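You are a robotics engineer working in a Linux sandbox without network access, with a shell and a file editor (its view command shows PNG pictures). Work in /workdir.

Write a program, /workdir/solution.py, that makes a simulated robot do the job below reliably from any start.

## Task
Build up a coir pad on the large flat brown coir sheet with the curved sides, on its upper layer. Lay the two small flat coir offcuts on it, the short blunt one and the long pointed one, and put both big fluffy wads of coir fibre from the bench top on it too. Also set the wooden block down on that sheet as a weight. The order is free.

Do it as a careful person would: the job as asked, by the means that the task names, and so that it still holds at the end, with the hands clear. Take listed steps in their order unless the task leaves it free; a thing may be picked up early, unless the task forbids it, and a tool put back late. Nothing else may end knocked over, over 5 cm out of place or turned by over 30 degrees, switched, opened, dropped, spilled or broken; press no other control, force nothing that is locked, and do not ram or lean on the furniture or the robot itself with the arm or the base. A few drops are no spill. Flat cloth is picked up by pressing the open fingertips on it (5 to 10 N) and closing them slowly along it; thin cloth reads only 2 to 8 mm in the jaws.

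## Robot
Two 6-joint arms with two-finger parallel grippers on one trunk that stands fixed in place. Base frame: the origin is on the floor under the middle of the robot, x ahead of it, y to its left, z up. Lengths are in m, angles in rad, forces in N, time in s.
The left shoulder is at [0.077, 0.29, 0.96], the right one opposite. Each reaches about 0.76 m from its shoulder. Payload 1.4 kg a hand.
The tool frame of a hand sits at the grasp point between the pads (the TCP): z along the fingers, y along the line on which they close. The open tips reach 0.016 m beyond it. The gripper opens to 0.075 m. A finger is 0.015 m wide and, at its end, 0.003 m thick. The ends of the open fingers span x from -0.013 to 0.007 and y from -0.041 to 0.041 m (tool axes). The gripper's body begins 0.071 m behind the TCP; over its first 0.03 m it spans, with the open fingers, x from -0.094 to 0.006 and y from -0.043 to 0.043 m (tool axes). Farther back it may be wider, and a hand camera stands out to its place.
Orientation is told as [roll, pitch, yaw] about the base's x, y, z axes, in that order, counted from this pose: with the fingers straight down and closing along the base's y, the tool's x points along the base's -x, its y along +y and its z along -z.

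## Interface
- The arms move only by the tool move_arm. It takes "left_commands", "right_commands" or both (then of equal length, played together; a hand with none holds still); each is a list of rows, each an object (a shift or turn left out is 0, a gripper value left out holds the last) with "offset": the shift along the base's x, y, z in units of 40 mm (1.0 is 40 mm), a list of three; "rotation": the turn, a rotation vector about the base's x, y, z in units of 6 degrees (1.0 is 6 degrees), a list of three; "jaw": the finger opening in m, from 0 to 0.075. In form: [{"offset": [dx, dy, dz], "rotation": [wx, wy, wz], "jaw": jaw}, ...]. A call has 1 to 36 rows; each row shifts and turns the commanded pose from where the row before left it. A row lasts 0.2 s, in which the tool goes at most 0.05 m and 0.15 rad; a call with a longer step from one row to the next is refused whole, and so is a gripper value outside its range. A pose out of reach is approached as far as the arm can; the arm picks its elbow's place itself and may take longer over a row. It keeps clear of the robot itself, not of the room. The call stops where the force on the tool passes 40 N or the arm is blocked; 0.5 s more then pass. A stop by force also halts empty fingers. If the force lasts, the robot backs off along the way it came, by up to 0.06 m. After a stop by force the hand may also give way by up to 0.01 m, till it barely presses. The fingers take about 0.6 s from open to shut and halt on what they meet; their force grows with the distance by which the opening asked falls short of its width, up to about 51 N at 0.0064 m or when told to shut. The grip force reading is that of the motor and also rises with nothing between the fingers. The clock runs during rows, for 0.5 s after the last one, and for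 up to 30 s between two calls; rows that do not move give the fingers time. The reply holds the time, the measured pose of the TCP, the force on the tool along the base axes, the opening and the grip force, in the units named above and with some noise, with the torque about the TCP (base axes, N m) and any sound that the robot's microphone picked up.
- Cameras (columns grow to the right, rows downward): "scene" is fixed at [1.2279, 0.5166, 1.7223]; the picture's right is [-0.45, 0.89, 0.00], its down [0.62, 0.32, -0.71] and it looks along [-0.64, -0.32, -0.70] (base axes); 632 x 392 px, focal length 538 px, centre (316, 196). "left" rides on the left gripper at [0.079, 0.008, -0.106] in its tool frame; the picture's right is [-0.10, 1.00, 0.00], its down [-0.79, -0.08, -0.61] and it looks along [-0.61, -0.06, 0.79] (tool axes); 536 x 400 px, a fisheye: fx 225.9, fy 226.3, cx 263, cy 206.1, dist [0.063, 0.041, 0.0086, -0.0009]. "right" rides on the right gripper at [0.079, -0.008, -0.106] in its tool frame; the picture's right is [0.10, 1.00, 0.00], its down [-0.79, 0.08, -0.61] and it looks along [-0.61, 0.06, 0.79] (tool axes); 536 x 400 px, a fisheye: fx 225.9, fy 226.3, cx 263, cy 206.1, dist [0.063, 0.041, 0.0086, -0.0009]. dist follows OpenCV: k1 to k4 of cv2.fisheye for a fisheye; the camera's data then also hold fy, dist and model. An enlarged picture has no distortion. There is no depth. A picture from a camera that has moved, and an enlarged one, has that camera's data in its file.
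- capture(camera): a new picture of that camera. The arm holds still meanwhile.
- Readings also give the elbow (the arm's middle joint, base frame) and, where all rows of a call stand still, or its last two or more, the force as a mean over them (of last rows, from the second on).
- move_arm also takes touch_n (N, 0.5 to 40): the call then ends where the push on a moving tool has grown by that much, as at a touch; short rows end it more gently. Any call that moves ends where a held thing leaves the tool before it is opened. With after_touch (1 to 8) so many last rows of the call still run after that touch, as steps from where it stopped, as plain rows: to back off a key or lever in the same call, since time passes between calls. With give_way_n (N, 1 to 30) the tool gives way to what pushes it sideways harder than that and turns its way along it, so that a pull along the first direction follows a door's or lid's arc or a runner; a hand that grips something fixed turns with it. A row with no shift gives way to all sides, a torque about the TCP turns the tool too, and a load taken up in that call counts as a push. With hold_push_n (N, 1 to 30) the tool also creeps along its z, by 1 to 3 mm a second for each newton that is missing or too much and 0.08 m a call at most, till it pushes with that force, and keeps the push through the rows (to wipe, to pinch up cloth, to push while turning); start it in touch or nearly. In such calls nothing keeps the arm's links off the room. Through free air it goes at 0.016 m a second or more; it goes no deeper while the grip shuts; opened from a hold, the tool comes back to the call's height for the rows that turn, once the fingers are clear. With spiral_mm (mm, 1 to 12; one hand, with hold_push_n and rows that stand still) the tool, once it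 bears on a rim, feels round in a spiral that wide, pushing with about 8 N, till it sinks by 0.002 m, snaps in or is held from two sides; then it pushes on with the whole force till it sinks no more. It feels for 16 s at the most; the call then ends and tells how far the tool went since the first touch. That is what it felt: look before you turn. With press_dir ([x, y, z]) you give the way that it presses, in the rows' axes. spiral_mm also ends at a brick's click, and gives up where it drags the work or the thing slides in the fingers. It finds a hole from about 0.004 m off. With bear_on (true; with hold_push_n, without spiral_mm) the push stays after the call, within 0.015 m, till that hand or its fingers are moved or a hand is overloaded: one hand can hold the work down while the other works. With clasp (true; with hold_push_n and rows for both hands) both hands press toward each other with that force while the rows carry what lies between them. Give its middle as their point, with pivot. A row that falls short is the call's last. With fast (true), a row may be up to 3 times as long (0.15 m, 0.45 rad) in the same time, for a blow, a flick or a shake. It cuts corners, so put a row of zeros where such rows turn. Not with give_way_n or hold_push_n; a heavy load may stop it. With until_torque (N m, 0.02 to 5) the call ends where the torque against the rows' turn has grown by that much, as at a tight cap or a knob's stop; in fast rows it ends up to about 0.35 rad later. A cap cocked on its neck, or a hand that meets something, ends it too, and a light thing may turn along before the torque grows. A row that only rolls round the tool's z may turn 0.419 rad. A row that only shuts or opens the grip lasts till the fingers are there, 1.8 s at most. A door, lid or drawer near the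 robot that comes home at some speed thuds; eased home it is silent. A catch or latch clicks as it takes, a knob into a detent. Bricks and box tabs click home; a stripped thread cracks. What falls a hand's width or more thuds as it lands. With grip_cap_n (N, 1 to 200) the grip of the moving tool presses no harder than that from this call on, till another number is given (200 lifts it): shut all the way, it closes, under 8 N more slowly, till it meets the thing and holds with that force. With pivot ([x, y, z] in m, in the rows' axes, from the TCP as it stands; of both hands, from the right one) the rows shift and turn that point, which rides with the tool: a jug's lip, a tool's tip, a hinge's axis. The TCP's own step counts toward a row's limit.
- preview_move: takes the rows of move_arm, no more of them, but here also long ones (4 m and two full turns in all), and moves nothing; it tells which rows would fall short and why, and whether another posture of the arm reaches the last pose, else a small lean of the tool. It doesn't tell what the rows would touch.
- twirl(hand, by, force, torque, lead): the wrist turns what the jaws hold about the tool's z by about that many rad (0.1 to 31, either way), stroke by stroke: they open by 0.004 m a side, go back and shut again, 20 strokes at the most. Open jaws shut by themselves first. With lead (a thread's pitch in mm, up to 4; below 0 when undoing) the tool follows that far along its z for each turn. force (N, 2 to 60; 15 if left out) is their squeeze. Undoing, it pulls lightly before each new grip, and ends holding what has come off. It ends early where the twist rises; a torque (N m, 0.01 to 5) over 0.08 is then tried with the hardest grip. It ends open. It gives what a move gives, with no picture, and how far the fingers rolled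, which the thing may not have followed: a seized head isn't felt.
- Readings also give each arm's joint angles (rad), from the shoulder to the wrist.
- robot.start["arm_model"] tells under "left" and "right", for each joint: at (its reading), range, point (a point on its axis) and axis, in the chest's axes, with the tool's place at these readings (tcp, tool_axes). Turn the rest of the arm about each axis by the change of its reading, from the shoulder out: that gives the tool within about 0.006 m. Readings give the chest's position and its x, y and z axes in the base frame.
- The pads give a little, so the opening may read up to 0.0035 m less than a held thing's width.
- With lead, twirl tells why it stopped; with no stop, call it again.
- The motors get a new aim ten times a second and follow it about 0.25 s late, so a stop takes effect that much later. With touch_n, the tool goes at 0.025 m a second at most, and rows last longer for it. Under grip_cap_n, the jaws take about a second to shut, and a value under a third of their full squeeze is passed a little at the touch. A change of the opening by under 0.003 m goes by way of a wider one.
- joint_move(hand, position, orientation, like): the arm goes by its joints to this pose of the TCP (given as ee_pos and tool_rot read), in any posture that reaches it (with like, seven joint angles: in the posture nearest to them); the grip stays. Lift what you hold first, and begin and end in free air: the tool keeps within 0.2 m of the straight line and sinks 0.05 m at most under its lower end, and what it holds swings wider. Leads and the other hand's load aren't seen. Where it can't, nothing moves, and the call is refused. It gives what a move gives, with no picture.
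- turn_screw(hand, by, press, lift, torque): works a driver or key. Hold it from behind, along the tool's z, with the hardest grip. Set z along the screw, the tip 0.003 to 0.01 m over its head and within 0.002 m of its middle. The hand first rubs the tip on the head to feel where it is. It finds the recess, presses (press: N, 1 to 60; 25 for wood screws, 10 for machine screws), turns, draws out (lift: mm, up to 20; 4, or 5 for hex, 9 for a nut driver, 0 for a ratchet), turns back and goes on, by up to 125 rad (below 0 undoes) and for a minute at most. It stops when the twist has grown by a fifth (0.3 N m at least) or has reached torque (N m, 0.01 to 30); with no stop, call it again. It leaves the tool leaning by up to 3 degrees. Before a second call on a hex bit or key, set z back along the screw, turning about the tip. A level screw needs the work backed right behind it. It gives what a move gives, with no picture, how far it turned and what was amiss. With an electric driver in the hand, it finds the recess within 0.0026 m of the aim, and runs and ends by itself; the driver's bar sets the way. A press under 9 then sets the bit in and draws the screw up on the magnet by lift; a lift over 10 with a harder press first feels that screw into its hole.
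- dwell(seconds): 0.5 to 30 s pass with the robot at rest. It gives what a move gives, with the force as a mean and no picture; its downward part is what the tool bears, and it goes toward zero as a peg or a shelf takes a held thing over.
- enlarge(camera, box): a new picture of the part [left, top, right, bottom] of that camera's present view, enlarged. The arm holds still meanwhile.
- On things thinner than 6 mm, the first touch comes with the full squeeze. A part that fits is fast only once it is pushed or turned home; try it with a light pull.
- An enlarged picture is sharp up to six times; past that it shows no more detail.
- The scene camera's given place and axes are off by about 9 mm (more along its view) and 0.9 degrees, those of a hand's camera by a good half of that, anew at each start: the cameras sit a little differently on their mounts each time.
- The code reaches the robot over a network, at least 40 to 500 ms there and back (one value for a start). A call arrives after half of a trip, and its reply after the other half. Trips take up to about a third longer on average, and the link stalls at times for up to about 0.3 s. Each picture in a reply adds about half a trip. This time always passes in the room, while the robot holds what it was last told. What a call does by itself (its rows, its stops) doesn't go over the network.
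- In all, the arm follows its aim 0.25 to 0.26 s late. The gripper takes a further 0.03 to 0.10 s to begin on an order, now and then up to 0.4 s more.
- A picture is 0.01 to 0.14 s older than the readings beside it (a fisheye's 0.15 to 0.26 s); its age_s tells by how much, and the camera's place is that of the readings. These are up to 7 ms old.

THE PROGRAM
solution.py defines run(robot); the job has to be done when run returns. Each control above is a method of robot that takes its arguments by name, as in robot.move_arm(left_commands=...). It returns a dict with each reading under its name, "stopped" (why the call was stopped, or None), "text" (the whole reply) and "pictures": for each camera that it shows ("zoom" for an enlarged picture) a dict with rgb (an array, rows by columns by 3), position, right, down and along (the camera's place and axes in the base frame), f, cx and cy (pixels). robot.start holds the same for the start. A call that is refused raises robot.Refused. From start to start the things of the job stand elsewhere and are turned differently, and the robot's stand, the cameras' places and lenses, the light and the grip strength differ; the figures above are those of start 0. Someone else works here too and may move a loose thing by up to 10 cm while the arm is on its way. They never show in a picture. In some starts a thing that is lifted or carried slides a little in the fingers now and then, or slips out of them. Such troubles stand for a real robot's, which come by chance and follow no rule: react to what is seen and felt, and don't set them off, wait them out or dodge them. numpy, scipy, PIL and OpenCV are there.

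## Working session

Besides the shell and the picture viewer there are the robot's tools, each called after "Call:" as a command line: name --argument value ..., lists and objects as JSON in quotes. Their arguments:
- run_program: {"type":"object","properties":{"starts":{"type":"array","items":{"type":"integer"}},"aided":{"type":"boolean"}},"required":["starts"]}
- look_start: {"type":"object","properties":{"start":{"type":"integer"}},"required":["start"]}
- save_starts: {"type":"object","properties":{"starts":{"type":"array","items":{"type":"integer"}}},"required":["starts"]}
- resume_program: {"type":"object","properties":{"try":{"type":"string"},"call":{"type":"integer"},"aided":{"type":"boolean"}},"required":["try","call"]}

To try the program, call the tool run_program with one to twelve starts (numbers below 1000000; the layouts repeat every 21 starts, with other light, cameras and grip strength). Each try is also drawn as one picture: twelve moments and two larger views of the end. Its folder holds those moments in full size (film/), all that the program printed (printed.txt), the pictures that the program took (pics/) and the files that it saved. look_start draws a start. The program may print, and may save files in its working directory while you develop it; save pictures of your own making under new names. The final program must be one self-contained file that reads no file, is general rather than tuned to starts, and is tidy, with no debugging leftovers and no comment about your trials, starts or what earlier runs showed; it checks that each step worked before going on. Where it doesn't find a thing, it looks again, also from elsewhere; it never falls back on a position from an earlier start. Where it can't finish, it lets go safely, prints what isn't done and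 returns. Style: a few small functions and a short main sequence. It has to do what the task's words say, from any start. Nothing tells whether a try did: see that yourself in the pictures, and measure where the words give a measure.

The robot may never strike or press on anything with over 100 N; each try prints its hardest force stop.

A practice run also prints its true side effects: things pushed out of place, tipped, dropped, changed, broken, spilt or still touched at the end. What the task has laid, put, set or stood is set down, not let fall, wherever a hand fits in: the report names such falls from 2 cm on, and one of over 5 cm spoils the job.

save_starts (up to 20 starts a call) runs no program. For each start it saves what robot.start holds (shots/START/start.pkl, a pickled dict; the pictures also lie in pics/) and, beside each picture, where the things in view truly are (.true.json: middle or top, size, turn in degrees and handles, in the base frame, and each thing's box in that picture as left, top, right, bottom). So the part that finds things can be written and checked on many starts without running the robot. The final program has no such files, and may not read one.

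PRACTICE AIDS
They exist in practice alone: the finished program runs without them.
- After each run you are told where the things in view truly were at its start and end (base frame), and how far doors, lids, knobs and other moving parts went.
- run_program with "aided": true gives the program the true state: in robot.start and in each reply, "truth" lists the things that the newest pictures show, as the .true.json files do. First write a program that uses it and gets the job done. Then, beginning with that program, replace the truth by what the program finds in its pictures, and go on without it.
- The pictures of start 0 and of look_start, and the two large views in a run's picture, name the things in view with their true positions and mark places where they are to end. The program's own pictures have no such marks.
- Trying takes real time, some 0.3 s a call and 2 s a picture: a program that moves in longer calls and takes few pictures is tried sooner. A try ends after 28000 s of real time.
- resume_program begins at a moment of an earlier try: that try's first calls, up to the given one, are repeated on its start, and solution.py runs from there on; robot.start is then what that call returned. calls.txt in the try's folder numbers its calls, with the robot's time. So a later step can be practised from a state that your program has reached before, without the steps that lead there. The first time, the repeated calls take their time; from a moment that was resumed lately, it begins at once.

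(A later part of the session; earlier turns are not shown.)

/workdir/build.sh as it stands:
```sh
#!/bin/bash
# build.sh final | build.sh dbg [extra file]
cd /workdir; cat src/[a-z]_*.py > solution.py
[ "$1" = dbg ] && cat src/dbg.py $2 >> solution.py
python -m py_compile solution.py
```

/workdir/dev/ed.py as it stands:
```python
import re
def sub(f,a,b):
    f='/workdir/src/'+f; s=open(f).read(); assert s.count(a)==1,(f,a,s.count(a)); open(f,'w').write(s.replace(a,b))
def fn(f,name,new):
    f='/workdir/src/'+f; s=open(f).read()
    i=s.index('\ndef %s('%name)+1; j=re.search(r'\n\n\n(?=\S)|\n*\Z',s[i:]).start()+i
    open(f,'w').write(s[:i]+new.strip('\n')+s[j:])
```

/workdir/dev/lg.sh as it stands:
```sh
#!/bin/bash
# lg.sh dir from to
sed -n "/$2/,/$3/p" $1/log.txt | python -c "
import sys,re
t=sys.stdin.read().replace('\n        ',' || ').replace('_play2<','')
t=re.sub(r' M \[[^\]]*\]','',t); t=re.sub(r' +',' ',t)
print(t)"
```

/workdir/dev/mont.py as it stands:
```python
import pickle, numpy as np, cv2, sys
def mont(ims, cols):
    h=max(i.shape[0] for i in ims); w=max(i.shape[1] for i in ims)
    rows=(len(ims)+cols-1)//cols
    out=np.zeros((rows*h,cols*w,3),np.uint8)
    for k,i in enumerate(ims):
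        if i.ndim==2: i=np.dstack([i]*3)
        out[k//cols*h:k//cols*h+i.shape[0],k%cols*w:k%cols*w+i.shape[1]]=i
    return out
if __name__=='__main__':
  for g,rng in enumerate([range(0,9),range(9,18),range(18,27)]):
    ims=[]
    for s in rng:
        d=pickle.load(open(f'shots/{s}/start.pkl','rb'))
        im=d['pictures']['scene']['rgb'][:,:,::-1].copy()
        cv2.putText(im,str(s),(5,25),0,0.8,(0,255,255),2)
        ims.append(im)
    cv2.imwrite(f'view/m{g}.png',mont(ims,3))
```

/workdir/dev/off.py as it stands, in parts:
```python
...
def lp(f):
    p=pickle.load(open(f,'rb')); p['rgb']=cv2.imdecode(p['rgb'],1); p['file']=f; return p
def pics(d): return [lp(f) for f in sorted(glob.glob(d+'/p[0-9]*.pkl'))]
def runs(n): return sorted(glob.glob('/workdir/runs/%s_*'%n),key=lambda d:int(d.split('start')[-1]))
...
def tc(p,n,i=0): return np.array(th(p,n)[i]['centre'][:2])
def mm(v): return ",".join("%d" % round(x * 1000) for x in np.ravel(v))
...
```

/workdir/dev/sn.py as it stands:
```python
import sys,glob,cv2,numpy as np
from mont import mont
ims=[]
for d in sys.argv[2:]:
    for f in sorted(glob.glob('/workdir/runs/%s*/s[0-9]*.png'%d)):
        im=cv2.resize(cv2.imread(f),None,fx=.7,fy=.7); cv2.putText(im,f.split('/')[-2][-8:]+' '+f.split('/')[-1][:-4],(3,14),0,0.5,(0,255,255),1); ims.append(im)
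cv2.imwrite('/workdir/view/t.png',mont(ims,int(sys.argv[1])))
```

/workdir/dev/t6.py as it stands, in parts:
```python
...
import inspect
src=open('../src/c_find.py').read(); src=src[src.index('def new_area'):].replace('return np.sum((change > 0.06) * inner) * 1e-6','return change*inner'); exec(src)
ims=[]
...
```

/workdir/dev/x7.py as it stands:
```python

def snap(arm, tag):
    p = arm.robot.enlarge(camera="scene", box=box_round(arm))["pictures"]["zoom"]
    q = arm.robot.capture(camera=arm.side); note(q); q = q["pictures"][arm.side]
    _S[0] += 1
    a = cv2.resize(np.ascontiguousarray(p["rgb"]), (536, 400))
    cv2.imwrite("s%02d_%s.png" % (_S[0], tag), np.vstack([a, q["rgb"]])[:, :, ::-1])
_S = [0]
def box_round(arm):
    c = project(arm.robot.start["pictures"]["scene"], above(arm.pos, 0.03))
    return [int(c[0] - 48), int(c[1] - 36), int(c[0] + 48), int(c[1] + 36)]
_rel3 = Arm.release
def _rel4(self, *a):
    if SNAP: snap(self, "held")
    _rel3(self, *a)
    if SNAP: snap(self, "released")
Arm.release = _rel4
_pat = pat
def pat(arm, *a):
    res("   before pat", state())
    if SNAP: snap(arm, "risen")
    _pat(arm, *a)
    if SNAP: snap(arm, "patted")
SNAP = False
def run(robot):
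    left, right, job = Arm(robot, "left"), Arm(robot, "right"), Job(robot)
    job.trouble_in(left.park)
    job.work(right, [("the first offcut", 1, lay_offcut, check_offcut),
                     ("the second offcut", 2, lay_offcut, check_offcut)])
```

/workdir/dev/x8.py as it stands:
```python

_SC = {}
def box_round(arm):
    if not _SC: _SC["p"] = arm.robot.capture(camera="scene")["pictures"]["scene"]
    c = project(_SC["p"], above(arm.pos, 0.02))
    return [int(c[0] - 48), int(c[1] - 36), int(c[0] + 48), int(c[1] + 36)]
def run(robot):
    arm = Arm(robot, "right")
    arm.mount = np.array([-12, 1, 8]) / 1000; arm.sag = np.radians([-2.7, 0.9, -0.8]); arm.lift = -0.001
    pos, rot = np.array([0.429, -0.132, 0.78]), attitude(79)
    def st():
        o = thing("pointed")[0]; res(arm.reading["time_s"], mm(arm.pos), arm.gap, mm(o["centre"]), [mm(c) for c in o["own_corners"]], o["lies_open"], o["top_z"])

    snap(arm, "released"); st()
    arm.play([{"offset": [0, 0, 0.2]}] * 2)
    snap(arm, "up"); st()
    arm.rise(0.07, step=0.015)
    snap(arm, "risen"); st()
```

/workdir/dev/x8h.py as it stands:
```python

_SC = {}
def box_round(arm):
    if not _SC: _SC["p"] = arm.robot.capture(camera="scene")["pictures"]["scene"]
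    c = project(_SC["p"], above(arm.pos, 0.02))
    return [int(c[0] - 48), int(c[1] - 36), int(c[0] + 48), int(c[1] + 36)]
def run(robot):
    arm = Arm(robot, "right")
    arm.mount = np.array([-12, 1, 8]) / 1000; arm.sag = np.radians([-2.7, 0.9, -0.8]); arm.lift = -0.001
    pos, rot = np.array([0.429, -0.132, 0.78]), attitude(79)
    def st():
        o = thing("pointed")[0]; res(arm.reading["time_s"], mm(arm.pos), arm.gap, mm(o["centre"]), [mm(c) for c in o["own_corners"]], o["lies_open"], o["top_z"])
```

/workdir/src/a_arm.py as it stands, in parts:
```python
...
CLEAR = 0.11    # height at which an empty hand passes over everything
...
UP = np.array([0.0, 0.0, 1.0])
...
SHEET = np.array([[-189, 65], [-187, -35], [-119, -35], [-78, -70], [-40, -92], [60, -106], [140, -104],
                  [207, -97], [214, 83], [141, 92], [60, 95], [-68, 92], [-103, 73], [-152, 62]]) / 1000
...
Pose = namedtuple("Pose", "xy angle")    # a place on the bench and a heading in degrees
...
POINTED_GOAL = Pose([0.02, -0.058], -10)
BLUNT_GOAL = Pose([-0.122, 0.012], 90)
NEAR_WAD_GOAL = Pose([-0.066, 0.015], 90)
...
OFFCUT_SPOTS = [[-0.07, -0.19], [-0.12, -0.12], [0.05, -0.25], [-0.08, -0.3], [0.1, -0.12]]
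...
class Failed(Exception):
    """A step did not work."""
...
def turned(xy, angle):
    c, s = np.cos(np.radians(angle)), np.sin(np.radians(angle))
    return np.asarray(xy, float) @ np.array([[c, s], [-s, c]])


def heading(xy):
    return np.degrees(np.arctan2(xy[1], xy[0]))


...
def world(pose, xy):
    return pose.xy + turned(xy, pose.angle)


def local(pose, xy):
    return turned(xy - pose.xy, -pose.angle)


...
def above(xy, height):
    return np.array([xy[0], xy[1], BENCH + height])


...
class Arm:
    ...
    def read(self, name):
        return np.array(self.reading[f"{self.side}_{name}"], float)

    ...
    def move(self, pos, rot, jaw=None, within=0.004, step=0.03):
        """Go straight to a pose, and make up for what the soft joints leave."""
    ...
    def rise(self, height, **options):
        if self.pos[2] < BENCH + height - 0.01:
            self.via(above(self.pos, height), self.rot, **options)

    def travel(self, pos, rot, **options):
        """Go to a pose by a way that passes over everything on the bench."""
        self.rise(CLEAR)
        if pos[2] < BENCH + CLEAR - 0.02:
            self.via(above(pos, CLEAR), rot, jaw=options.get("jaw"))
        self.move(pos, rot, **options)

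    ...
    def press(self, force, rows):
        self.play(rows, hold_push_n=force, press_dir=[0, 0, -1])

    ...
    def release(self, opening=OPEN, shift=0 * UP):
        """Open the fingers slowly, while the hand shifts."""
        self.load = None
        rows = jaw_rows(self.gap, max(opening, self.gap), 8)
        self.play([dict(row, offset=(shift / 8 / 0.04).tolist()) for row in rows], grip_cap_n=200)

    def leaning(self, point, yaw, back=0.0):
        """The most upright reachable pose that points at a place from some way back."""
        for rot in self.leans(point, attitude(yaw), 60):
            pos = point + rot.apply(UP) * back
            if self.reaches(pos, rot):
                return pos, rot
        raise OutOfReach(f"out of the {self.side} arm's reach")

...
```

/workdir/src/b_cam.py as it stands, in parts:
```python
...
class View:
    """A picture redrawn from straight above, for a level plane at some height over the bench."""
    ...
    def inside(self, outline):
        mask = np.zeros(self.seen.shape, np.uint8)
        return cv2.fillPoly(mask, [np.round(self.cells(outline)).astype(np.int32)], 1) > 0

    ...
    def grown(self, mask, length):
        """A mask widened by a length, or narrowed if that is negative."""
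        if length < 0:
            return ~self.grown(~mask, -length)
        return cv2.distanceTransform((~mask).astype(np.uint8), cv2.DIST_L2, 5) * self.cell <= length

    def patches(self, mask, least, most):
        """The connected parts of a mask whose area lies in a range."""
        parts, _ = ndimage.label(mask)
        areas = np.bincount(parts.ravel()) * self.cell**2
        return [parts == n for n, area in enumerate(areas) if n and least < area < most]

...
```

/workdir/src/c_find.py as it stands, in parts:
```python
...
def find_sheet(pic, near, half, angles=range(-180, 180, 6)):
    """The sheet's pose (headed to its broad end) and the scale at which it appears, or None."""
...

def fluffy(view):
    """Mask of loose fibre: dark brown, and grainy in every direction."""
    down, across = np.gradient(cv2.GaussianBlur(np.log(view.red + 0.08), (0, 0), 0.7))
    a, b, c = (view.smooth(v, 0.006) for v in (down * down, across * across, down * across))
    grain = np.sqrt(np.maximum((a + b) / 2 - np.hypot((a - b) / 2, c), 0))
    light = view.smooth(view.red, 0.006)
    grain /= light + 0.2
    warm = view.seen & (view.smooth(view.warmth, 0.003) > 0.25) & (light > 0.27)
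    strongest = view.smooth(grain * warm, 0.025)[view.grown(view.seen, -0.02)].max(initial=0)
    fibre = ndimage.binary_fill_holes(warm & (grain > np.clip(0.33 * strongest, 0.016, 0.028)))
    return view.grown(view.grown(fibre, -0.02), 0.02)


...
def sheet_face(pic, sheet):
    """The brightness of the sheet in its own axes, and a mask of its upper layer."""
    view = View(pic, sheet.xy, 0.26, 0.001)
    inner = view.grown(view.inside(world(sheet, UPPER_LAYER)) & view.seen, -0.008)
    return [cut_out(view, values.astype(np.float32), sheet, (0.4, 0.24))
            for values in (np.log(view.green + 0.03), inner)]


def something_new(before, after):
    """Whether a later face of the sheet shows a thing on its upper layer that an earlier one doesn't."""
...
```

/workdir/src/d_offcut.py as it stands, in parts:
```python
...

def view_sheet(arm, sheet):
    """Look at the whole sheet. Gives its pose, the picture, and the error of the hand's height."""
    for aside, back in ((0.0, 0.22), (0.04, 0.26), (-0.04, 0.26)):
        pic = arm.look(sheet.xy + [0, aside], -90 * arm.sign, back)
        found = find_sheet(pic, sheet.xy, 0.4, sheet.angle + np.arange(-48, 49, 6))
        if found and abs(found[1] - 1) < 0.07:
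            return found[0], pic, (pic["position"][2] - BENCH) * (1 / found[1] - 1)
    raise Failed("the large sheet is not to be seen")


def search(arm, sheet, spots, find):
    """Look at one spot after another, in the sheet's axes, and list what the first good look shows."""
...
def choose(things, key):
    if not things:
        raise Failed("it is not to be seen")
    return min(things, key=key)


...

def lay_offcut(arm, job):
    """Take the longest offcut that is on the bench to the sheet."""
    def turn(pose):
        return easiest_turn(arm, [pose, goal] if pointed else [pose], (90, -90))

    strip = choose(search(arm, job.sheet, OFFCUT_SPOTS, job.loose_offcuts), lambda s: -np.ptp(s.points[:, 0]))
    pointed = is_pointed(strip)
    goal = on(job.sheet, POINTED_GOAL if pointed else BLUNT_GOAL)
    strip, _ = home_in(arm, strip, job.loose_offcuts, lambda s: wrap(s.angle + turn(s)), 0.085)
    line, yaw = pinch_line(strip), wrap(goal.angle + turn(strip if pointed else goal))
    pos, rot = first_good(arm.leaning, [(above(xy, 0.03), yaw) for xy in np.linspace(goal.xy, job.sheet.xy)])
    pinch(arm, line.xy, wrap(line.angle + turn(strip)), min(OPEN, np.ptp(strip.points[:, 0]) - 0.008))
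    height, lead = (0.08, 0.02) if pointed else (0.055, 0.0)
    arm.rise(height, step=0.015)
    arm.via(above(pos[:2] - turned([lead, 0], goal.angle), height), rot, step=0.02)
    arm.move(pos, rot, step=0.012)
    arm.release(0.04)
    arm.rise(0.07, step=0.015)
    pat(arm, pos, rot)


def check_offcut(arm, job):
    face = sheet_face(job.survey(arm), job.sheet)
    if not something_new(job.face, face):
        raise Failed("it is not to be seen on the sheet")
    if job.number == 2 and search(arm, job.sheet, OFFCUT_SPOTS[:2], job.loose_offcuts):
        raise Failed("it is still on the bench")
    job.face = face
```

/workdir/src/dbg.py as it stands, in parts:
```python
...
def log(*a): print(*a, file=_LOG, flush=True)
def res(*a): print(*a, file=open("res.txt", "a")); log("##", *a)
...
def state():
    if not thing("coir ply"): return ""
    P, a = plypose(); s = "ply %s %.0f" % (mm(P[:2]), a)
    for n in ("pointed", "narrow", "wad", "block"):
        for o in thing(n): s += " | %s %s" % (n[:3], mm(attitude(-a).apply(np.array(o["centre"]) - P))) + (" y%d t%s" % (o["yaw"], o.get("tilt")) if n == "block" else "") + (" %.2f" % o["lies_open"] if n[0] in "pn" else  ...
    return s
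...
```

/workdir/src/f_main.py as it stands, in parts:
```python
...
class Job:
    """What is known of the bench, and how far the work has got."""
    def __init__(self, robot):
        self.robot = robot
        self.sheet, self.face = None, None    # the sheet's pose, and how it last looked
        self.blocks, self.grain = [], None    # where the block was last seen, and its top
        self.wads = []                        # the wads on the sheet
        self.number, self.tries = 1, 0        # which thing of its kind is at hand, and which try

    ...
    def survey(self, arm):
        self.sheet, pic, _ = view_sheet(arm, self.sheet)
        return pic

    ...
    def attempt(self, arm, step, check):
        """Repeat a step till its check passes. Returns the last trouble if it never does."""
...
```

View /workdir/view/t.png

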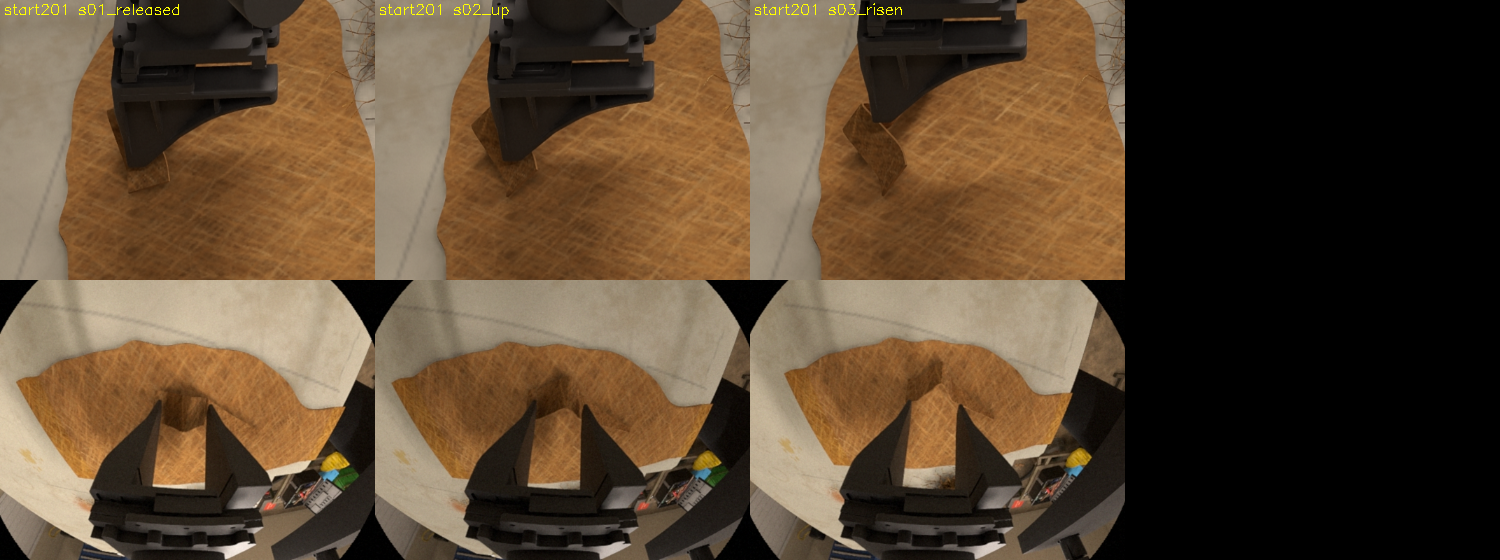

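```bash
cd /workdir && cat dev/x8h.py > dev/x8.py; cat >> dev/x8.py <<'EOF'
    arm.release(0.04, -0.008 * UP); st()
    snap(arm, "released"); st()
    arm.rise(0.07, step=0.015)
    snap(arm, "risen"); st()
    _pat(arm, pos, rot)
    snap(arm, "patted"); st()
EOF
./build.sh dbg "dev/x7.py dev/x8.py"; grep -h "release<" runs/03[0-7]*/log.txt | grep "^r" | wc -l; python - <<'EOF'
import glob,re
for f in sorted(glob.glob('/workdir/runs/03[0-7]*/log.txt')):
    L=open(f).read().replace('\n        ',' || ').split('\n'); L=[l for l in L if l.startswith('r ')]
    out=[]
    for i,l in enumerate(L):
        if l.startswith('r release') and 'lay_offcut' in L[i-1]:
            t=lambda l:float(re.search(r' t ([\d.]+)',l).group(1))
            z=lambda l:re.search(r'\| (\w+) ?c? [-\d]+,[-\d]+,(\d+)',l.split('||')[1]).groups()
            g=re.search(r' g ([\d.]+) ([\d.]+)',L[i-1]).groups()
            out.append('%s dt %.1f g %s/%s hz %s z %s>%s'%(z(l)[0][:3],t(l)-t(L[i-1]),*g,re.search(r' t [\d.]+ [-\d]+,[-\d]+,(\d+)',l).group(1),z(l)[1],z(L[i+1])[1]))
    print(f.split('/')[-2],' | '.join(out))
EOF
```

```text
70
030_start58 poi dt 7.7 g 0.003/22.4 hz 781 z 759>759
030_start59 poi dt 3.1 g 0.0029/49.9 hz 779 z 764>759 | nar dt 2.6 g 0.0031/38.3 hz 779 z 763>763
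030_start60 poi dt 12.5 g 0.0029/58.4 hz 780 z 759>759 | nar dt 7.3 g 0.002/58.0 hz 777 z 758>763
030_start61 poi dt 2.9 g 0.0033/13.5 hz 776 z 761>762 | nar dt 2.8 g 0.0037/6.5 hz 780 z 764>764
030_start62 poi dt 7.3 g 0.0027/52.8 hz 780 z 765>766 | nar dt 7.7 g 0.0029/52.5 hz 780 z 764>764
030_start63 poi dt 2.9 g 0.003/32.1 hz 778 z 764>765 | nar dt 2.7 g 0.0019/51.5 hz 780 z 761>761
030_start64 poi dt 2.7 g 0.0071/32.9 hz 780 z 757>757 | nar dt 2.9 g 0.0019/52.3 hz 777 z 761>763
030_start66 poi dt 12.6 g 0.003/36.0 hz 778 z 765>765 | nar dt 2.6 g 0.0033/9.1 hz 777 z 772>807
030_start67 poi dt 3.2 g 0.003/53.4 hz 780 z 766>766 | nar dt 7.5 g 0.003/41.7 hz 781 z 763>763
030_start68 poi dt 17.3 g 0.0029/54.4 hz 781 z 765>758 | nar dt 3.0 g 0.0034/12.4 hz 779 z 763>763
030_start70 poi dt 2.8 g 0.0034/8.8 hz 780 z 759>759 | nar dt 3.6 g 0.0031/55.9 hz 782 z 763>763
030_start72 poi dt 2.9 g 0.0035/7.3 hz 777 z 763>765 | nar dt 3.4 g 0.0032/17.0 hz 781 z 765>765
034_start58 poi dt 11.9 g 0.003/55.5 hz 782 z 758>758 | nar dt 2.5 g 0.003/55.6 hz 778 z 765>765
034_start59 poi dt 3.5 g 0.0029/50.1 hz 780 z 764>759 | nar dt 2.8 g 0.0031/49.5 hz 782 z 762>762
035_start103 poi dt 8.0 g 0.0031/35.5 hz 781 z 764>764 | nar dt 7.5 g 0.0031/34.8 hz 780 z 763>763
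035_start104 poi dt 7.3 g 0.0028/53.4 hz 780 z 764>765 | nar dt 7.4 g 0.0037/6.6 hz 781 z 765>765
035_start108 poi dt 3.6 g 0.0031/16.9 hz 779 z 764>759 | nar dt 12.7 g 0.0028/55.1 hz 777 z 771>763
035_start124 poi dt 7.5 g 0.0031/43.8 hz 780 z 764>764 | nar dt 7.4 g 0.0035/6.5 hz 779 z 763>763
035_start131 poi dt 13.2 g 0.0034/10.8 hz 779 z 765>794 | nar dt 8.0 g 0.0022/53.9 hz 777 z 761>761
035_start133 poi dt 13.3 g 0.0031/39.5 hz 781 z 765>765 | nar dt 8.1 g 0.0031/23.7 hz 782 z 763>763
035_start15 poi dt 2.3 g 0.0029/52.5 hz 781 z 766>766 | nar dt 2.4 g 0.002/51.4 hz 777 z 761>761
035_start150 poi dt 2.4 g 0.0029/45.1 hz 781 z 761>761 | nar dt 7.8 g 0.0029/60.1 hz 778 z 763>763
035_start16 poi dt 7.2 g 0.0029/55.8 hz 779 z 766>766 | nar dt 3.5 g 0.0031/25.2 hz 782 z 763>763
035_start21 poi dt 2.9 g 0.003/50.9 hz 780 z 763>764 | nar dt 7.4 g 0.003/50.7 hz 780 z 763>763
035_start58 poi dt 2.3 g 0.003/22.9 hz 781 z 758>758 | nar dt 7.3 g 0.0023/55.4 hz 780 z 763>763
035_start61 poi dt 3.0 g 0.0033/12.7 hz 777 z 761>758 | nar dt 7.2 g 0.003/48.8 hz 780 z 764>764
037_start201 poi dt 3.5 g 0.0034/11.1 hz 781 z 765>758 | nar dt 2.4 g 0.0029/53.6 hz 778 z 763>763
037_start204 poi dt 2.8 g 0.0034/11.8 hz 780 z 758>758 | nar dt 2.8 g 0.0029/52.1 hz 780 z 764>764
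037_start207 poi dt 4.3 g 0.0034/13.2 hz 780 z 764>758 | nar dt 7.6 g 0.0018/57.8 hz 781 z 761>761
```

Call:
resume_program --try "036_start201" --call 45 --aided true

```text
start 201: the program ran to its end; ended at 87 s after 15 calls; force stops 0; side effects: none; picture: runs/043_start201/film.png
truly, at the start (base frame, m): narrow coir offcut middle [0.38, -0.3, 0.751], its own corners [[0.338, -0.296, 0.751], [0.35, -0.327, 0.751], [0.418, -0.303, 0.751], [0.414, -0.276, 0.751]], 100% lying open; pale coir ply middle [0.415, -0.079, 0.752], its own corners [[0.246, -0.015, 0.752], [0.249, -0.114, 0.752], [0.582, -0.176, 0.752], [0.587, 0.007, 0.752]], 100% lying open; pointed coir offcut middle [0.267, -0.232, 0.751], its own corners [[0.189, -0.234, 0.751], [0.189, -0.24, 0.751], [0.347, -0.233, 0.751], [0.342, -0.204, 0.751]], 100% lying open; coir wad middle [0.383, 0.113, 0.77]; coir wad middle [0.551, 0.132, 0.763]; wooden pressing block middle [0.477, 0.357, 0.77], turned -114.0 degrees; long coir sheet middle [0.425, -0.079, 0.751], its own corners [[0.226, -0.014, 0.751], [0.228, -0.114, 0.751], [0.622, -0.176, 0.751], [0.629, 0.004, 0.751]], 100% lying open; stapler arm middle [0.345, 0.548, 0.788], turned to -0.0 degrees (shut 0.0, open 5.0); black stapler middle [0.345, 0.55, 0.77], turned -82.0 degrees; plywood glue board middle [0.52, 0.535, 0.754], turned -90.0 degrees
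truly, at the end (base frame, m): narrow coir offcut middle [0.38, -0.3, 0.751], its own corners [[0.338, -0.296, 0.751], [0.35, -0.327, 0.751], [0.418, -0.303, 0.751], [0.414, -0.276, 0.751]], 100% lying open; pale coir ply middle [0.413, -0.08, 0.752], its own corners [[0.245, -0.015, 0.752], [0.246, -0.114, 0.752], [0.578, -0.18, 0.752], [0.586, 0.004, 0.752]], 100% lying open; pointed coir offcut middle [0.39, -0.127, 0.759], its own corners [[0.322, -0.096, 0.761], [0.319, -0.101, 0.762], [0.456, -0.16, 0.755], [0.464, -0.132, 0.755]], 100% lying open; coir wad middle [0.383, 0.113, 0.77]; coir wad middle [0.551, 0.132, 0.763]; wooden pressing block middle [0.477, 0.357, 0.77], turned -114.0 degrees; long coir sheet middle [0.423, -0.081, 0.751], its own corners [[0.225, -0.013, 0.751], [0.225, -0.113, 0.751], [0.618, -0.181, 0.751], [0.628, 0.0, 0.751]], 100% lying open; stapler arm middle [0.345, 0.548, 0.788], turned to -0.0 degrees (shut 0.0, open 5.0); black stapler middle [0.345, 0.55, 0.77], turned -82.0 degrees; plywood glue board middle [0.52, 0.535, 0.754], turned -90.0 degrees; sponge middle [0.806, -0.195, 0.766]; wooden stirring stick middle [0.51, 0.635, 0.753], turned 2.0 degrees; kitchen scale middle [0.43, 0.76, 0.759], turned 90.0 degrees
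truly, parts that move: stapler arm turns from 0 (shut) to 5 (open) degrees: -0 at the start, -0 to -0 on the way, -0 at the end
```

```bash
cd /workdir && cat runs/043*/res.txt
```

```text
70.9 431,-128,775 0.0398 411,-117,763 ['350,-90,753', '347,-95,753', '459,-145,753', '467,-116,754'] 0.96 0.79
70.9 431,-128,775 0.0398 411,-117,763 ['350,-90,753', '347,-95,753', '459,-145,753', '467,-116,754'] 0.96 0.79
73.7 426,-132,808 0.0398 405,-120,765 ['344,-91,753', '341,-96,753', '452,-148,753', '460,-119,753'] 0.98 0.791
85.9 430,-131,821 0.0076 390,-127,759 ['322,-96,761', '319,-101,762', '456,-160,755', '464,-132,755'] 1.0 0.77
```

```bash
cd /workdir/dev && python - <<'EOF'
from ed import *
sub('d_offcut.py','''    arm.release(0.04)
''','''    arm.release(0.06, -0.008 * UP)
''')
sub('a_arm.py','BLUNT_GOAL = Pose([-0.122, 0.012], 90)','BLUNT_GOAL = Pose([-0.11, 0.012], 90)')
sub('c_find.py','''def fluffy(view):''','''def find_overhangs(pic, sheet):
    """The ends of offcuts that stick out over the sheet's rim, on the side from which they came."""
    view = View(pic, sheet.xy, 0.26)
    covered = view.grown(view.inside(world(sheet, SHEET)), 0.008)
    x, y = np.moveaxis(local(sheet, view.xy), -1, 0)
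    beside = (view.brown > 0.5) & ~covered & (y < 0) & (abs(x) < 0.165)
    return [view.xy[mask] for mask in view.patches(beside, 0.0003, 0.0015)
            if covered[view.grown(mask, 0.003)].any()]


def fluffy(view):''')
sub('d_offcut.py','''def lay_offcut(arm, job):''','''def tuck_in(arm, sheet, points):
    """Slide both fingertips over the bench up to the sheet's rim, so that they push on what sticks out."""
    outline = SHEET.astype(np.float32)
    way = Pose(points.mean(0), heading(world(sheet, [0.03, 0.1]) - points.mean(0)))
    start = local(way, points)[:, 0].min() - 0.02
    tips = [local(sheet, world(way, [[x, -0.02], [x, 0.02]])) for x in np.arange(start + 0.008, 0.05, 0.004)]
    count = sum(all(cv2.pointPolygonTest(outline, tip.tolist(), False) < 0 for tip in pair) for pair in tips)
    arm.travel(*arm.leaning(above(world(way, [start, 0]), 0.03), way.angle), jaw=0.035)
    arm.press(2, [{}] * 12)
    arm.press(2, [{"offset": [*turned([0.1, 0], way.angle).tolist(), 0]}] * count)
    arm.rise(CLEAR, step=0.015)


def lay_offcut(arm, job):''')
sub('d_offcut.py','''def check_offcut(arm, job):
    face = sheet_face(job.survey(arm), job.sheet)
    if not something_new(job.face, face):
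        raise Failed("it is not to be seen on the sheet")
''','''def check_offcut(arm, job):
    pic = job.survey(arm)
    face = sheet_face(pic, job.sheet)
    if not something_new(job.face, face):
        raise Failed("it is not to be seen on the sheet")
    job.overhangs = find_overhangs(pic, job.sheet)
    if job.overhangs:
        raise Failed("it sticks out over the sheet's rim")
''')
sub('d_offcut.py','''    strip = choose(search(arm, job.sheet, OFFCUT_SPOTS''','''    if job.overhangs:
        tuck_in(arm, job.sheet, job.overhangs.pop())
        return
    strip = choose(search(arm, job.sheet, OFFCUT_SPOTS''')
sub('f_main.py','''        self.wads = []                        # the wads on the sheet
''','''        self.wads, self.overhangs = [], []    # the wads on the sheet, and what sticks out over its rim
''')
EOF
cat > t18.py <<'EOF'
from off import *
n=0
for d in sorted(glob.glob('/workdir/runs/0[23][0-9]_*')):
    if int(d.split('/')[-1][:3])<27: continue
    for f in sorted(glob.glob(d+'/p[0-9]*.pkl')):
        p=lp(f)
        if p['side']!='right' or 'view_sheet' not in p['who'] or not p['truth']: continue
        s=find_sheet(p,tc(p,'coir ply'),0.4,np.arange(-12,13,6))
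        if not s: print('nosheet',f); continue
        sheet=s[0]; n+=1
        view = View(p, sheet.xy, 0.26)
        covered = view.grown(view.inside(world(sheet, SHEET)), 0.008)
        x, y = np.moveaxis(local(sheet, view.xy), -1, 0)
        beside = (view.brown > 0.5) & ~covered & (y < 0) & (abs(x) < 0.165)
        a=[(round(m.sum()*4e-2,1),mm(local(sheet,view.xy[m].mean(0)))) for m in view.patches(beside,0.00004,0.1) if covered[view.grown(m,0.003)].any()]
        if a: print(f[14:],a,[mm(tc(p,k)-tc(p,'coir ply')) for k in('pointed','narrow')])
print(n)
EOF
python t18.py
```

```text
224
```

```bash
cd /workdir && cat dev/x8h.py > dev/x8.py; cat >> dev/x8.py <<'EOF'
    job = Job(robot); job.sheet = Pose(np.array([0.414, -0.08]), 0)
    for k in range(4):
        pic = job.survey(arm); o = find_overhangs(pic, job.sheet); res([len(p) * 0.04 for p in o], state()); st()
        snap(arm, "look")
        if not o: break
        tuck_in(arm, job.sheet, o.pop())
EOF
./build.sh dbg "dev/x7.py dev/x8.py"
```

```text
(no output)
```

Call:
resume_program --try "036_start201" --call 55 --aided true

```text
start 201: the program ran to its end; ended at 102 s after 6 calls; force stops 0; side effects: none; picture: runs/044_start201/film.png
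truly, at the start (base frame, m): narrow coir offcut middle [0.38, -0.3, 0.751], its own corners [[0.338, -0.296, 0.751], [0.35, -0.327, 0.751], [0.418, -0.303, 0.751], [0.414, -0.276, 0.751]], 100% lying open; pale coir ply middle [0.415, -0.079, 0.752], its own corners [[0.246, -0.015, 0.752], [0.249, -0.114, 0.752], [0.582, -0.176, 0.752], [0.587, 0.007, 0.752]], 100% lying open; pointed coir offcut middle [0.267, -0.232, 0.751], its own corners [[0.189, -0.234, 0.751], [0.189, -0.24, 0.751], [0.347, -0.233, 0.751], [0.342, -0.204, 0.751]], 100% lying open; coir wad middle [0.383, 0.113, 0.77]; coir wad middle [0.551, 0.132, 0.763]; wooden pressing block middle [0.477, 0.357, 0.77], turned -114.0 degrees; long coir sheet middle [0.425, -0.079, 0.751], its own corners [[0.226, -0.014, 0.751], [0.228, -0.114, 0.751], [0.622, -0.176, 0.751], [0.629, 0.004, 0.751]], 100% lying open; stapler arm middle [0.345, 0.548, 0.788], turned to -0.0 degrees (shut 0.0, open 5.0); black stapler middle [0.345, 0.55, 0.77], turned -82.0 degrees; plywood glue board middle [0.52, 0.535, 0.754], turned -90.0 degrees
truly, at the end (base frame, m): narrow coir offcut middle [0.38, -0.3, 0.751], its own corners [[0.338, -0.296, 0.751], [0.35, -0.327, 0.751], [0.418, -0.303, 0.751], [0.414, -0.276, 0.751]], 100% lying open; pale coir ply middle [0.415, -0.079, 0.752], its own corners [[0.246, -0.015, 0.752], [0.249, -0.114, 0.752], [0.582, -0.176, 0.752], [0.587, 0.007, 0.752]], 100% lying open; pointed coir offcut middle [0.394, -0.173, 0.764], its own corners [[0.326, -0.179, 0.756], [0.326, -0.181, 0.751], [0.443, -0.149, 0.753], [0.432, -0.136, 0.778]], 72% lying open; coir wad middle [0.383, 0.113, 0.77]; coir wad middle [0.551, 0.132, 0.763]; wooden pressing block middle [0.477, 0.357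, 0.77], turned -114.0 degrees; long coir sheet middle [0.425, -0.079, 0.751], its own corners [[0.226, -0.014, 0.751], [0.228, -0.114, 0.751], [0.622, -0.176, 0.751], [0.629, 0.004, 0.751]], 100% lying open; stapler arm middle [0.345, 0.548, 0.788], turned to -0.0 degrees (shut 0.0, open 5.0); black stapler middle [0.345, 0.55, 0.77], turned -82.0 degrees; plywood glue board middle [0.52, 0.535, 0.754], turned -90.0 degrees; wooden stirring stick middle [0.51, 0.635, 0.753], turned 2.0 degrees; kitchen scale middle [0.43, 0.76, 0.759], turned 90.0 degrees
truly, parts that move: stapler arm turns from 0 (shut) to 5 (open) degrees: -0 at the start, -0 to -0 on the way, -0 at the end
```

```bash
cd /workdir && dev/lg.sh runs/044_start201 'picture' 'zzz' | cut -c1-200; cd dev; python sn.py 4 044
```

```text
picture 1 _picture2<look<view_sheet
## [] ply 415,-79 0 | poi -21,-94,12 0.72 | nar -35,-221,-1 1.00 | wad -32,192,18 | wad 136,211,11 | blo 62,436,18 y-114 t0
## 100.0 402,-85,972 0.0745 394,-173,764 ['326,-179,756', '326,-181,751', '443,-149,753', '432,-136,778'] 0.72 0.789
```

View /workdir/view/t.png

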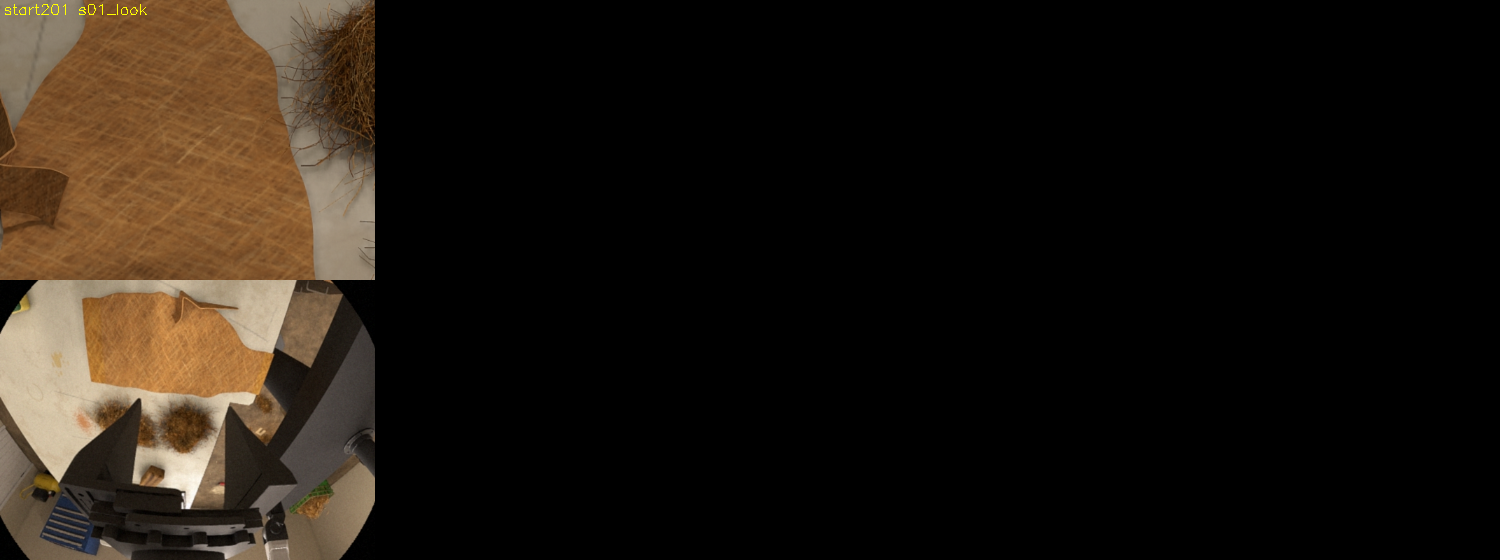

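```bash
cd /workdir/dev && cat > t18.py <<'EOF'
from off import *
n=0
for d in sorted(glob.glob('/workdir/runs/0[2-9][0-9]_*')):
    if int(d.split('/')[-1][:3])<int(sys.argv[1]): continue
    for f in sorted(glob.glob(d+'/p[0-9]*.pkl')):
        p=lp(f)
        if p['side']!='right' or 'view_sheet' not in p['who'] or not p['truth']: continue
        s=find_sheet(p,tc(p,'coir ply'),0.4,np.arange(-12,13,6))
        if not s: print('nosheet',f); continue
        sheet=s[0]; n+=1
        view = View(p, sheet.xy, 0.26)
        covered = view.grown(view.inside(world(sheet, SHEET)), float(sys.argv[2]))
        x, y = np.moveaxis(local(sheet, view.xy), -1, 0)
        beside = (view.brown > 0) & ~covered & (y < 0) & (abs(x) < 0.165)
        a=[(round(float(m.sum())*4e-2,1),mm(local(sheet,view.xy[m].mean(0)))) for m in view.patches(beside,0.00002,0.1) if covered[view.grown(m,0.003)].any()]
        if a: print(f[14:],a,[mm(tc(p,k)-tc(p,'coir ply')) for k in('pointed','narrow')])
print(n)
EOF
python t18.py 27 0.005 | tail -30
```

```text
028_start53/p003.pkl [(0.4, '53,-111')] ['-148,-153', '-35,-221']
044_start201/p001.pkl [(2.3, '-60,-98'), (0.8, '14,-108')] ['-21,-94', '-35,-221']
225
```

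```bash
cd /workdir/dev && python - <<'EOF'
from ed import *
sub('c_find.py','''view.inside(world(sheet, SHEET)), 0.008)
    x, y''','''view.inside(world(sheet, SHEET)), 0.005)
    x, y''')
sub('c_find.py','(view.brown > 0.5) & ~covered','(view.brown > 0) & ~covered')
sub('c_find.py','view.patches(beside, 0.0003, 0.0015)','view.patches(beside, 0.00012, 0.0015)')
EOF
cd ..; ./build.sh dbg "dev/x7.py dev/x8.py"
```

```text
(no output)
```

Call:
resume_program --try "036_start201" --call 55 --aided true

```text
start 201: the program ran to its end; ended at 170 s after 48 calls; force stops 0; side effects: none; picture: runs/045_start201/film.png
truly, at the start (base frame, m): narrow coir offcut middle [0.38, -0.3, 0.751], its own corners [[0.338, -0.296, 0.751], [0.35, -0.327, 0.751], [0.418, -0.303, 0.751], [0.414, -0.276, 0.751]], 100% lying open; pale coir ply middle [0.415, -0.079, 0.752], its own corners [[0.246, -0.015, 0.752], [0.249, -0.114, 0.752], [0.582, -0.176, 0.752], [0.587, 0.007, 0.752]], 100% lying open; pointed coir offcut middle [0.267, -0.232, 0.751], its own corners [[0.189, -0.234, 0.751], [0.189, -0.24, 0.751], [0.347, -0.233, 0.751], [0.342, -0.204, 0.751]], 100% lying open; coir wad middle [0.383, 0.113, 0.77]; coir wad middle [0.551, 0.132, 0.763]; wooden pressing block middle [0.477, 0.357, 0.77], turned -114.0 degrees; long coir sheet middle [0.425, -0.079, 0.751], its own corners [[0.226, -0.014, 0.751], [0.228, -0.114, 0.751], [0.622, -0.176, 0.751], [0.629, 0.004, 0.751]], 100% lying open; stapler arm middle [0.345, 0.548, 0.788], turned to -0.0 degrees (shut 0.0, open 5.0); black stapler middle [0.345, 0.55, 0.77], turned -82.0 degrees; plywood glue board middle [0.52, 0.535, 0.754], turned -90.0 degrees
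truly, at the end (base frame, m): narrow coir offcut middle [0.38, -0.3, 0.751], its own corners [[0.338, -0.296, 0.751], [0.35, -0.327, 0.751], [0.418, -0.303, 0.751], [0.414, -0.276, 0.751]], 100% lying open; pale coir ply middle [0.415, -0.079, 0.752], its own corners [[0.246, -0.015, 0.752], [0.249, -0.114, 0.752], [0.582, -0.176, 0.752], [0.587, 0.007, 0.752]], 100% lying open; pointed coir offcut middle [0.395, -0.158, 0.763], its own corners [[0.328, -0.165, 0.751], [0.328, -0.17, 0.751], [0.452, -0.157, 0.753], [0.443, -0.128, 0.753]], 96% lying open; coir wad middle [0.383, 0.113, 0.77]; coir wad middle [0.551, 0.132, 0.763]; wooden pressing block middle [0.477, 0.357, 0.77], turned -114.0 degrees; long coir sheet middle [0.425, -0.079, 0.751], its own corners [[0.226, -0.014, 0.751], [0.228, -0.114, 0.751], [0.622, -0.176, 0.751], [0.629, 0.004, 0.751]], 100% lying open; stapler arm middle [0.345, 0.548, 0.788], turned to -0.0 degrees (shut 0.0, open 5.0); black stapler middle [0.345, 0.55, 0.77], turned -82.0 degrees; plywood glue board middle [0.52, 0.535, 0.754], turned -90.0 degrees; wooden stirring stick middle [0.51, 0.635, 0.753], turned 2.0 degrees; kitchen scale middle [0.43, 0.76, 0.759], turned 90.0 degrees
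truly, parts that move: stapler arm turns from 0 (shut) to 5 (open) degrees: -0 at the start, -0 to -0 on the way, -0 at the end
```

```bash
cd /workdir && dev/lg.sh runs/045_start201 'picture' 'zzz' | cut -c1-200
```

```text
picture 1 _picture2<look<view_sheet
## [2.32] ply 415,-79 0 | poi -21,-94,12 0.72 | nar -35,-221,-1 1.00 | wad -32,192,18 | wad 136,211,11 | blo 62,436,18 y-114 t0
## 100.0 402,-85,972 0.0745 394,-173,764 ['326,-179,756', '326,-181,751', '443,-149,753', '432,-136,778'] 0.72 0.789
r move<via<travel 6 t 104.0 338,-201,862 [65. -1.1 -0.6] F [6.1, 3.9, -0.6] g 0.0346 0.1 || ply 415,-79 0 | pointed 394,-173,764 low 751 
r move<travel<tuck_in 3 t 105.5 339,-202,785 [63.9 -0.7 -0.4] F [-2.8, -0.3, 1.4] g 0.0346 0.0 || ply 415,-79 0 | pointed 394,-173,764 low 751 
r move<travel<tuck_in 1 t 106.5 337,-203,780 [64. -0.3 0.1] F [-0.5, 1.2, 1.5] g 0.0346 0.1 || ply 415,-79 0 | pointed 394,-173,764 low 751 
r press<tuck_in<run 12 t 109.7 338,-202,763 [64.1 -0.3 0.1] F [-0.5, -0.2, 4.8] g 0.0346 0.0 || ply 415,-79 0 | pointed 394,-173,764 low 751 
r press<tuck_in<run 10 t 112.5 339,-192,763 [62.8 0.3 6.1] F [-6.9, -6.9, 5.1] g 0.0346 0.0 || ply 415,-79 0 | pointed 394,-172,764 low 751 
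r move<via<rise 7 t 114.7 350,-171,848 [63.6 0.6 1.2] F [2.7, 0.4, -2.7] g 0.0346 0.1 || ply 415,-79 0 | pointed 395,-172,764 low 751 
r move<via<rise 2 t 115.8 338,-188,860 [63.1 0.8 5.8] F [0.6, 1.4, -0.9] g 0.0346 0.0 || ply 415,-79 0 | pointed 395,-172,764 low 751 
r move<travel<look 6 t 117.9 407,-86,976 [89.3 -2.7 -1.9] F [-7.9, -6.3, -3.7] g 0.0745 0.1 || ply 415,-79 0 | pointed 395,-172,764 low 751 
picture 2 _picture2<look<view_sheet
## [1.48, 1.68] ply 415,-79 0 | poi -20,-93,12 0.67 | nar -35,-221,-1 1.00 | wad -32,192,18 | wad 136,211,11 | blo 62,436,18 y-114 t0
## 119.2 407,-85,976 0.0745 395,-172,764 ['327,-167,756', '327,-170,751', '447,-157,753', '438,-142,778'] 0.67 0.79
r move<via<travel 6 t 122.5 420,-209,859 [84. 0.4 -0.1] F [3.6, 1.8, 0.9] g 0.0346 0.2 || ply 415,-79 0 | pointed 395,-172,764 low 751 
r move<travel<tuck_in 3 t 123.9 419,-211,783 [84. -0.1 -0.2] F [1.3, 0.5, 0.9] g 0.0346 0.1 || ply 415,-79 0 | pointed 395,-172,764 low 751 
r press<tuck_in<run 12 t 127.1 419,-213,763 [83.8 0.1 -0.1] F [-0.4, 1.1, 4.6] g 0.0346 0.3 || ply 415,-79 0 | pointed 395,-171,764 low 751 
r press<tuck_in<run 8 t 129.5 417,-204,763 [83.2 0.1 4.2] F [-3.8, -5.0, 4.7] g 0.0346 0.1 || ply 415,-79 0 | pointed 396,-169,763 low 751 
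r move<via<rise 7 t 131.7 418,-187,844 [83.6 1.1 1.1] F [-0.2, -0.6, -2.5] g 0.0346 0.1 || ply 415,-79 0 | pointed 395,-158,763 low 751 
r move<via<rise 2 t 133.1 416,-198,860 [83.5 0.3 3.4] F [0.4, 0.9, -0.6] g 0.0346 0.0 || ply 415,-79 0 | pointed 395,-158,763 low 751 
r move<travel<look 6 t 135.1 406,-85,978 [90. -4.5 -1.9] F [-3.1, -2.2, -1.7] g 0.0745 0.0 || ply 415,-79 0 | pointed 395,-158,763 low 751 
picture 3 _picture2<look<view_sheet
## [1.6400000000000001] ply 415,-79 0 | poi -20,-79,11 0.96 | nar -35,-221,-1 1.00 | wad -32,192,18 | wad 136,211,11 | blo 62,436,18 y-114 t0
## 136.4 406,-85,978 0.0745 395,-158,763 ['328,-165,751', '328,-170,751', '452,-157,753', '443,-128,753'] 0.96 0.79
r move<via<travel 6 t 139.8 325,-181,857 [60.7 -0.4 0.1] F [6.0, 2.2, -0.2] g 0.0346 0.1 || ply 415,-79 0 | pointed 395,-158,763 low 751 
r move<travel<tuck_in 3 t 141.4 328,-182,784 [60.2 -0.6 -0.9] F [-2.0, 0.6, 1.9] g 0.0346 0.0 || ply 415,-79 0 | pointed 395,-158,763 low 751 
r move<travel<tuck_in 1 t 142.4 324,-185,779 [60. 0.3 0.2] F [-1.6, -1.1, 1.2] g 0.0346 0.1 || ply 415,-79 0 | pointed 395,-158,763 low 751 
r press<tuck_in<run 12 t 145.6 325,-184,764 [60.1 0.2 0.2] F [-1.2, 0.0, 3.7] g 0.0346 0.0 || ply 415,-79 0 | pointed 395,-158,763 low 751 
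r press<tuck_in<run 8 t 148.1 326,-179,763 [59. 0.7 5.5] F [-4.0, -6.8, 5.6] g 0.0346 0.6 || ply 415,-79 0 | pointed 395,-158,763 low 751 
r move<via<rise 7 t 150.2 338,-162,848 [59.9 0.7 1.3] F [0.8, 0.3, -2.2] g 0.0346 0.0 || ply 415,-79 0 | pointed 395,-158,763 low 751 
r move<via<rise 2 t 151.4 325,-175,861 [59.3 1.2 5. ] F [1.4, 1.7, -1.6] g 0.0346 0.1 || ply 415,-79 0 | pointed 395,-158,763 low 751 
r move<travel<look 6 t 153.4 405,-85,976 [89.6 -2.6 -1.4] F [-7.8, -6.5, -3.8] g 0.0745 0.1 || ply 415,-79 0 | pointed 395,-158,763 low 751 
picture 4 _picture2<look<view_sheet
## [1.44] ply 415,-79 0 | poi -20,-79,11 0.96 | nar -35,-221,-1 1.00 | wad -32,192,18 | wad 136,211,11 | blo 62,436,18 y-114 t0
## 154.7 405,-84,976 0.0745 395,-158,763 ['328,-165,751', '328,-170,751', '452,-157,753', '443,-128,753'] 0.96 0.79
r move<via<travel 6 t 158.2 324,-179,855 [61.6 -0.3 0.1] F [3.8, 2.4, 0.8] g 0.0346 0.1 || ply 415,-79 0 | pointed 395,-158,763 low 751 
r move<travel<tuck_in 3 t 159.6 330,-182,786 [60. -0.4 -0.8] F [-3.1, -0.2, 2.0] g 0.0346 0.0 || ply 415,-79 0 | pointed 395,-158,763 low 751 
r move<travel<tuck_in 1 t 160.5 325,-184,778 [60.1 0.1 0.1] F [-0.3, 0.1, 1.8] g 0.0346 0.1 || ply 415,-79 0 | pointed 395,-158,763 low 751 
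r press<tuck_in<run 12 t 163.7 326,-184,764 [60.1 -0.1 -0.2] F [0.3, -0.8, 4.2] g 0.0346 0.1 || ply 415,-79 0 | pointed 395,-158,763 low 751 
r press<tuck_in<run 8 t 166.1 326,-179,763 [59.4 0.3 5.6] F [-4.9, -6.7, 4.4] g 0.0346 0.0 || ply 415,-79 0 | pointed 395,-158,763 low 751 
r move<via<rise 7 t 168.3 338,-162,848 [60.2 0.3 1.2] F [0.7, 0.4, -2.1] g 0.0346 0.0 || ply 415,-79 0 | pointed 395,-158,763 low 751 
r move<via<rise 2 t 169.6 326,-174,862 [59.8 0.6 4.9] F [-4.7, -2.8, -0.8] g 0.0346 0.2 || ply 415,-79 0 | pointed 395,-158,763 low 751 
```

```bash
cd /workdir/dev && python - <<'EOF'
from ed import *
import re
f='/workdir/src/d_offcut.py'; s=open(f).read()
i=s.index('def tuck_in('); j=s.index('def lay_offcut(')
open(f,'w').write(s[:i]+s[j:])
sub('d_offcut.py','''    if job.overhangs:
        tuck_in(arm, job.sheet, job.overhangs.pop())
        return
''','')
sub('d_offcut.py','''    pic = job.survey(arm)
    face = sheet_face(pic, job.sheet)
''','''    face = sheet_face(job.survey(arm), job.sheet)
''')
sub('d_offcut.py','''    job.overhangs = find_overhangs(pic, job.sheet)
    if job.overhangs:
        raise Failed("it sticks out over the sheet's rim")
''','')
sub('d_offcut.py','''    job.face = face
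''','''    job.face = face


def tuck_in(arm, job):
    """Sweep what sticks out over the rim onto the sheet, with the fingertips just clear of it."""
    for points in job.overhangs:
        way = Pose(points.mean(0), heading(world(job.sheet, [0.03, 0.1]) - points.mean(0)))
        along = local(way, points)[:, 0]
        start, end = (above(world(way, [x, 0]), 0.026) for x in (along.min() - 0.025, along.max() + 0.025))
        arm.travel(*arm.leaning(start, way.angle), jaw=0.04, within=0.002)
        arm.move(*arm.leaning(end, way.angle), step=0.006, within=0.01)
        arm.rise(CLEAR, step=0.015)


def check_rim(arm, job):
    job.overhangs = find_overhangs(job.survey(arm), job.sheet)
    if job.overhangs:
        raise Failed("one sticks out over the sheet's rim")
''')
sub('f_main.py','''                     ("the second offcut", 2, lay_offcut, check_offcut)])''','''                     ("the second offcut", 2, lay_offcut, check_offcut),
                     ("the ends of the offcuts", 1, tuck_in, check_rim)])''')
s=open('x7.py').read().replace('''("the second offcut", 2, lay_offcut, check_offcut)])''','''("the second offcut", 2, lay_offcut, check_offcut), ("ends", 1, tuck_in, check_rim)])''')
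open('x7.py','w').write(s)
EOF
cd ..; cat dev/x8h.py > dev/x8.py; cat >> dev/x8.py <<'EOF'
    job = Job(robot); job.sheet = Pose(np.array([0.414, -0.08]), 0)
    res(job.attempt(arm, tuck_in, check_rim)); st(); snap(arm, "end")
EOF
./build.sh dbg "dev/x7.py dev/x8.py"
```

```text
(no output)
```

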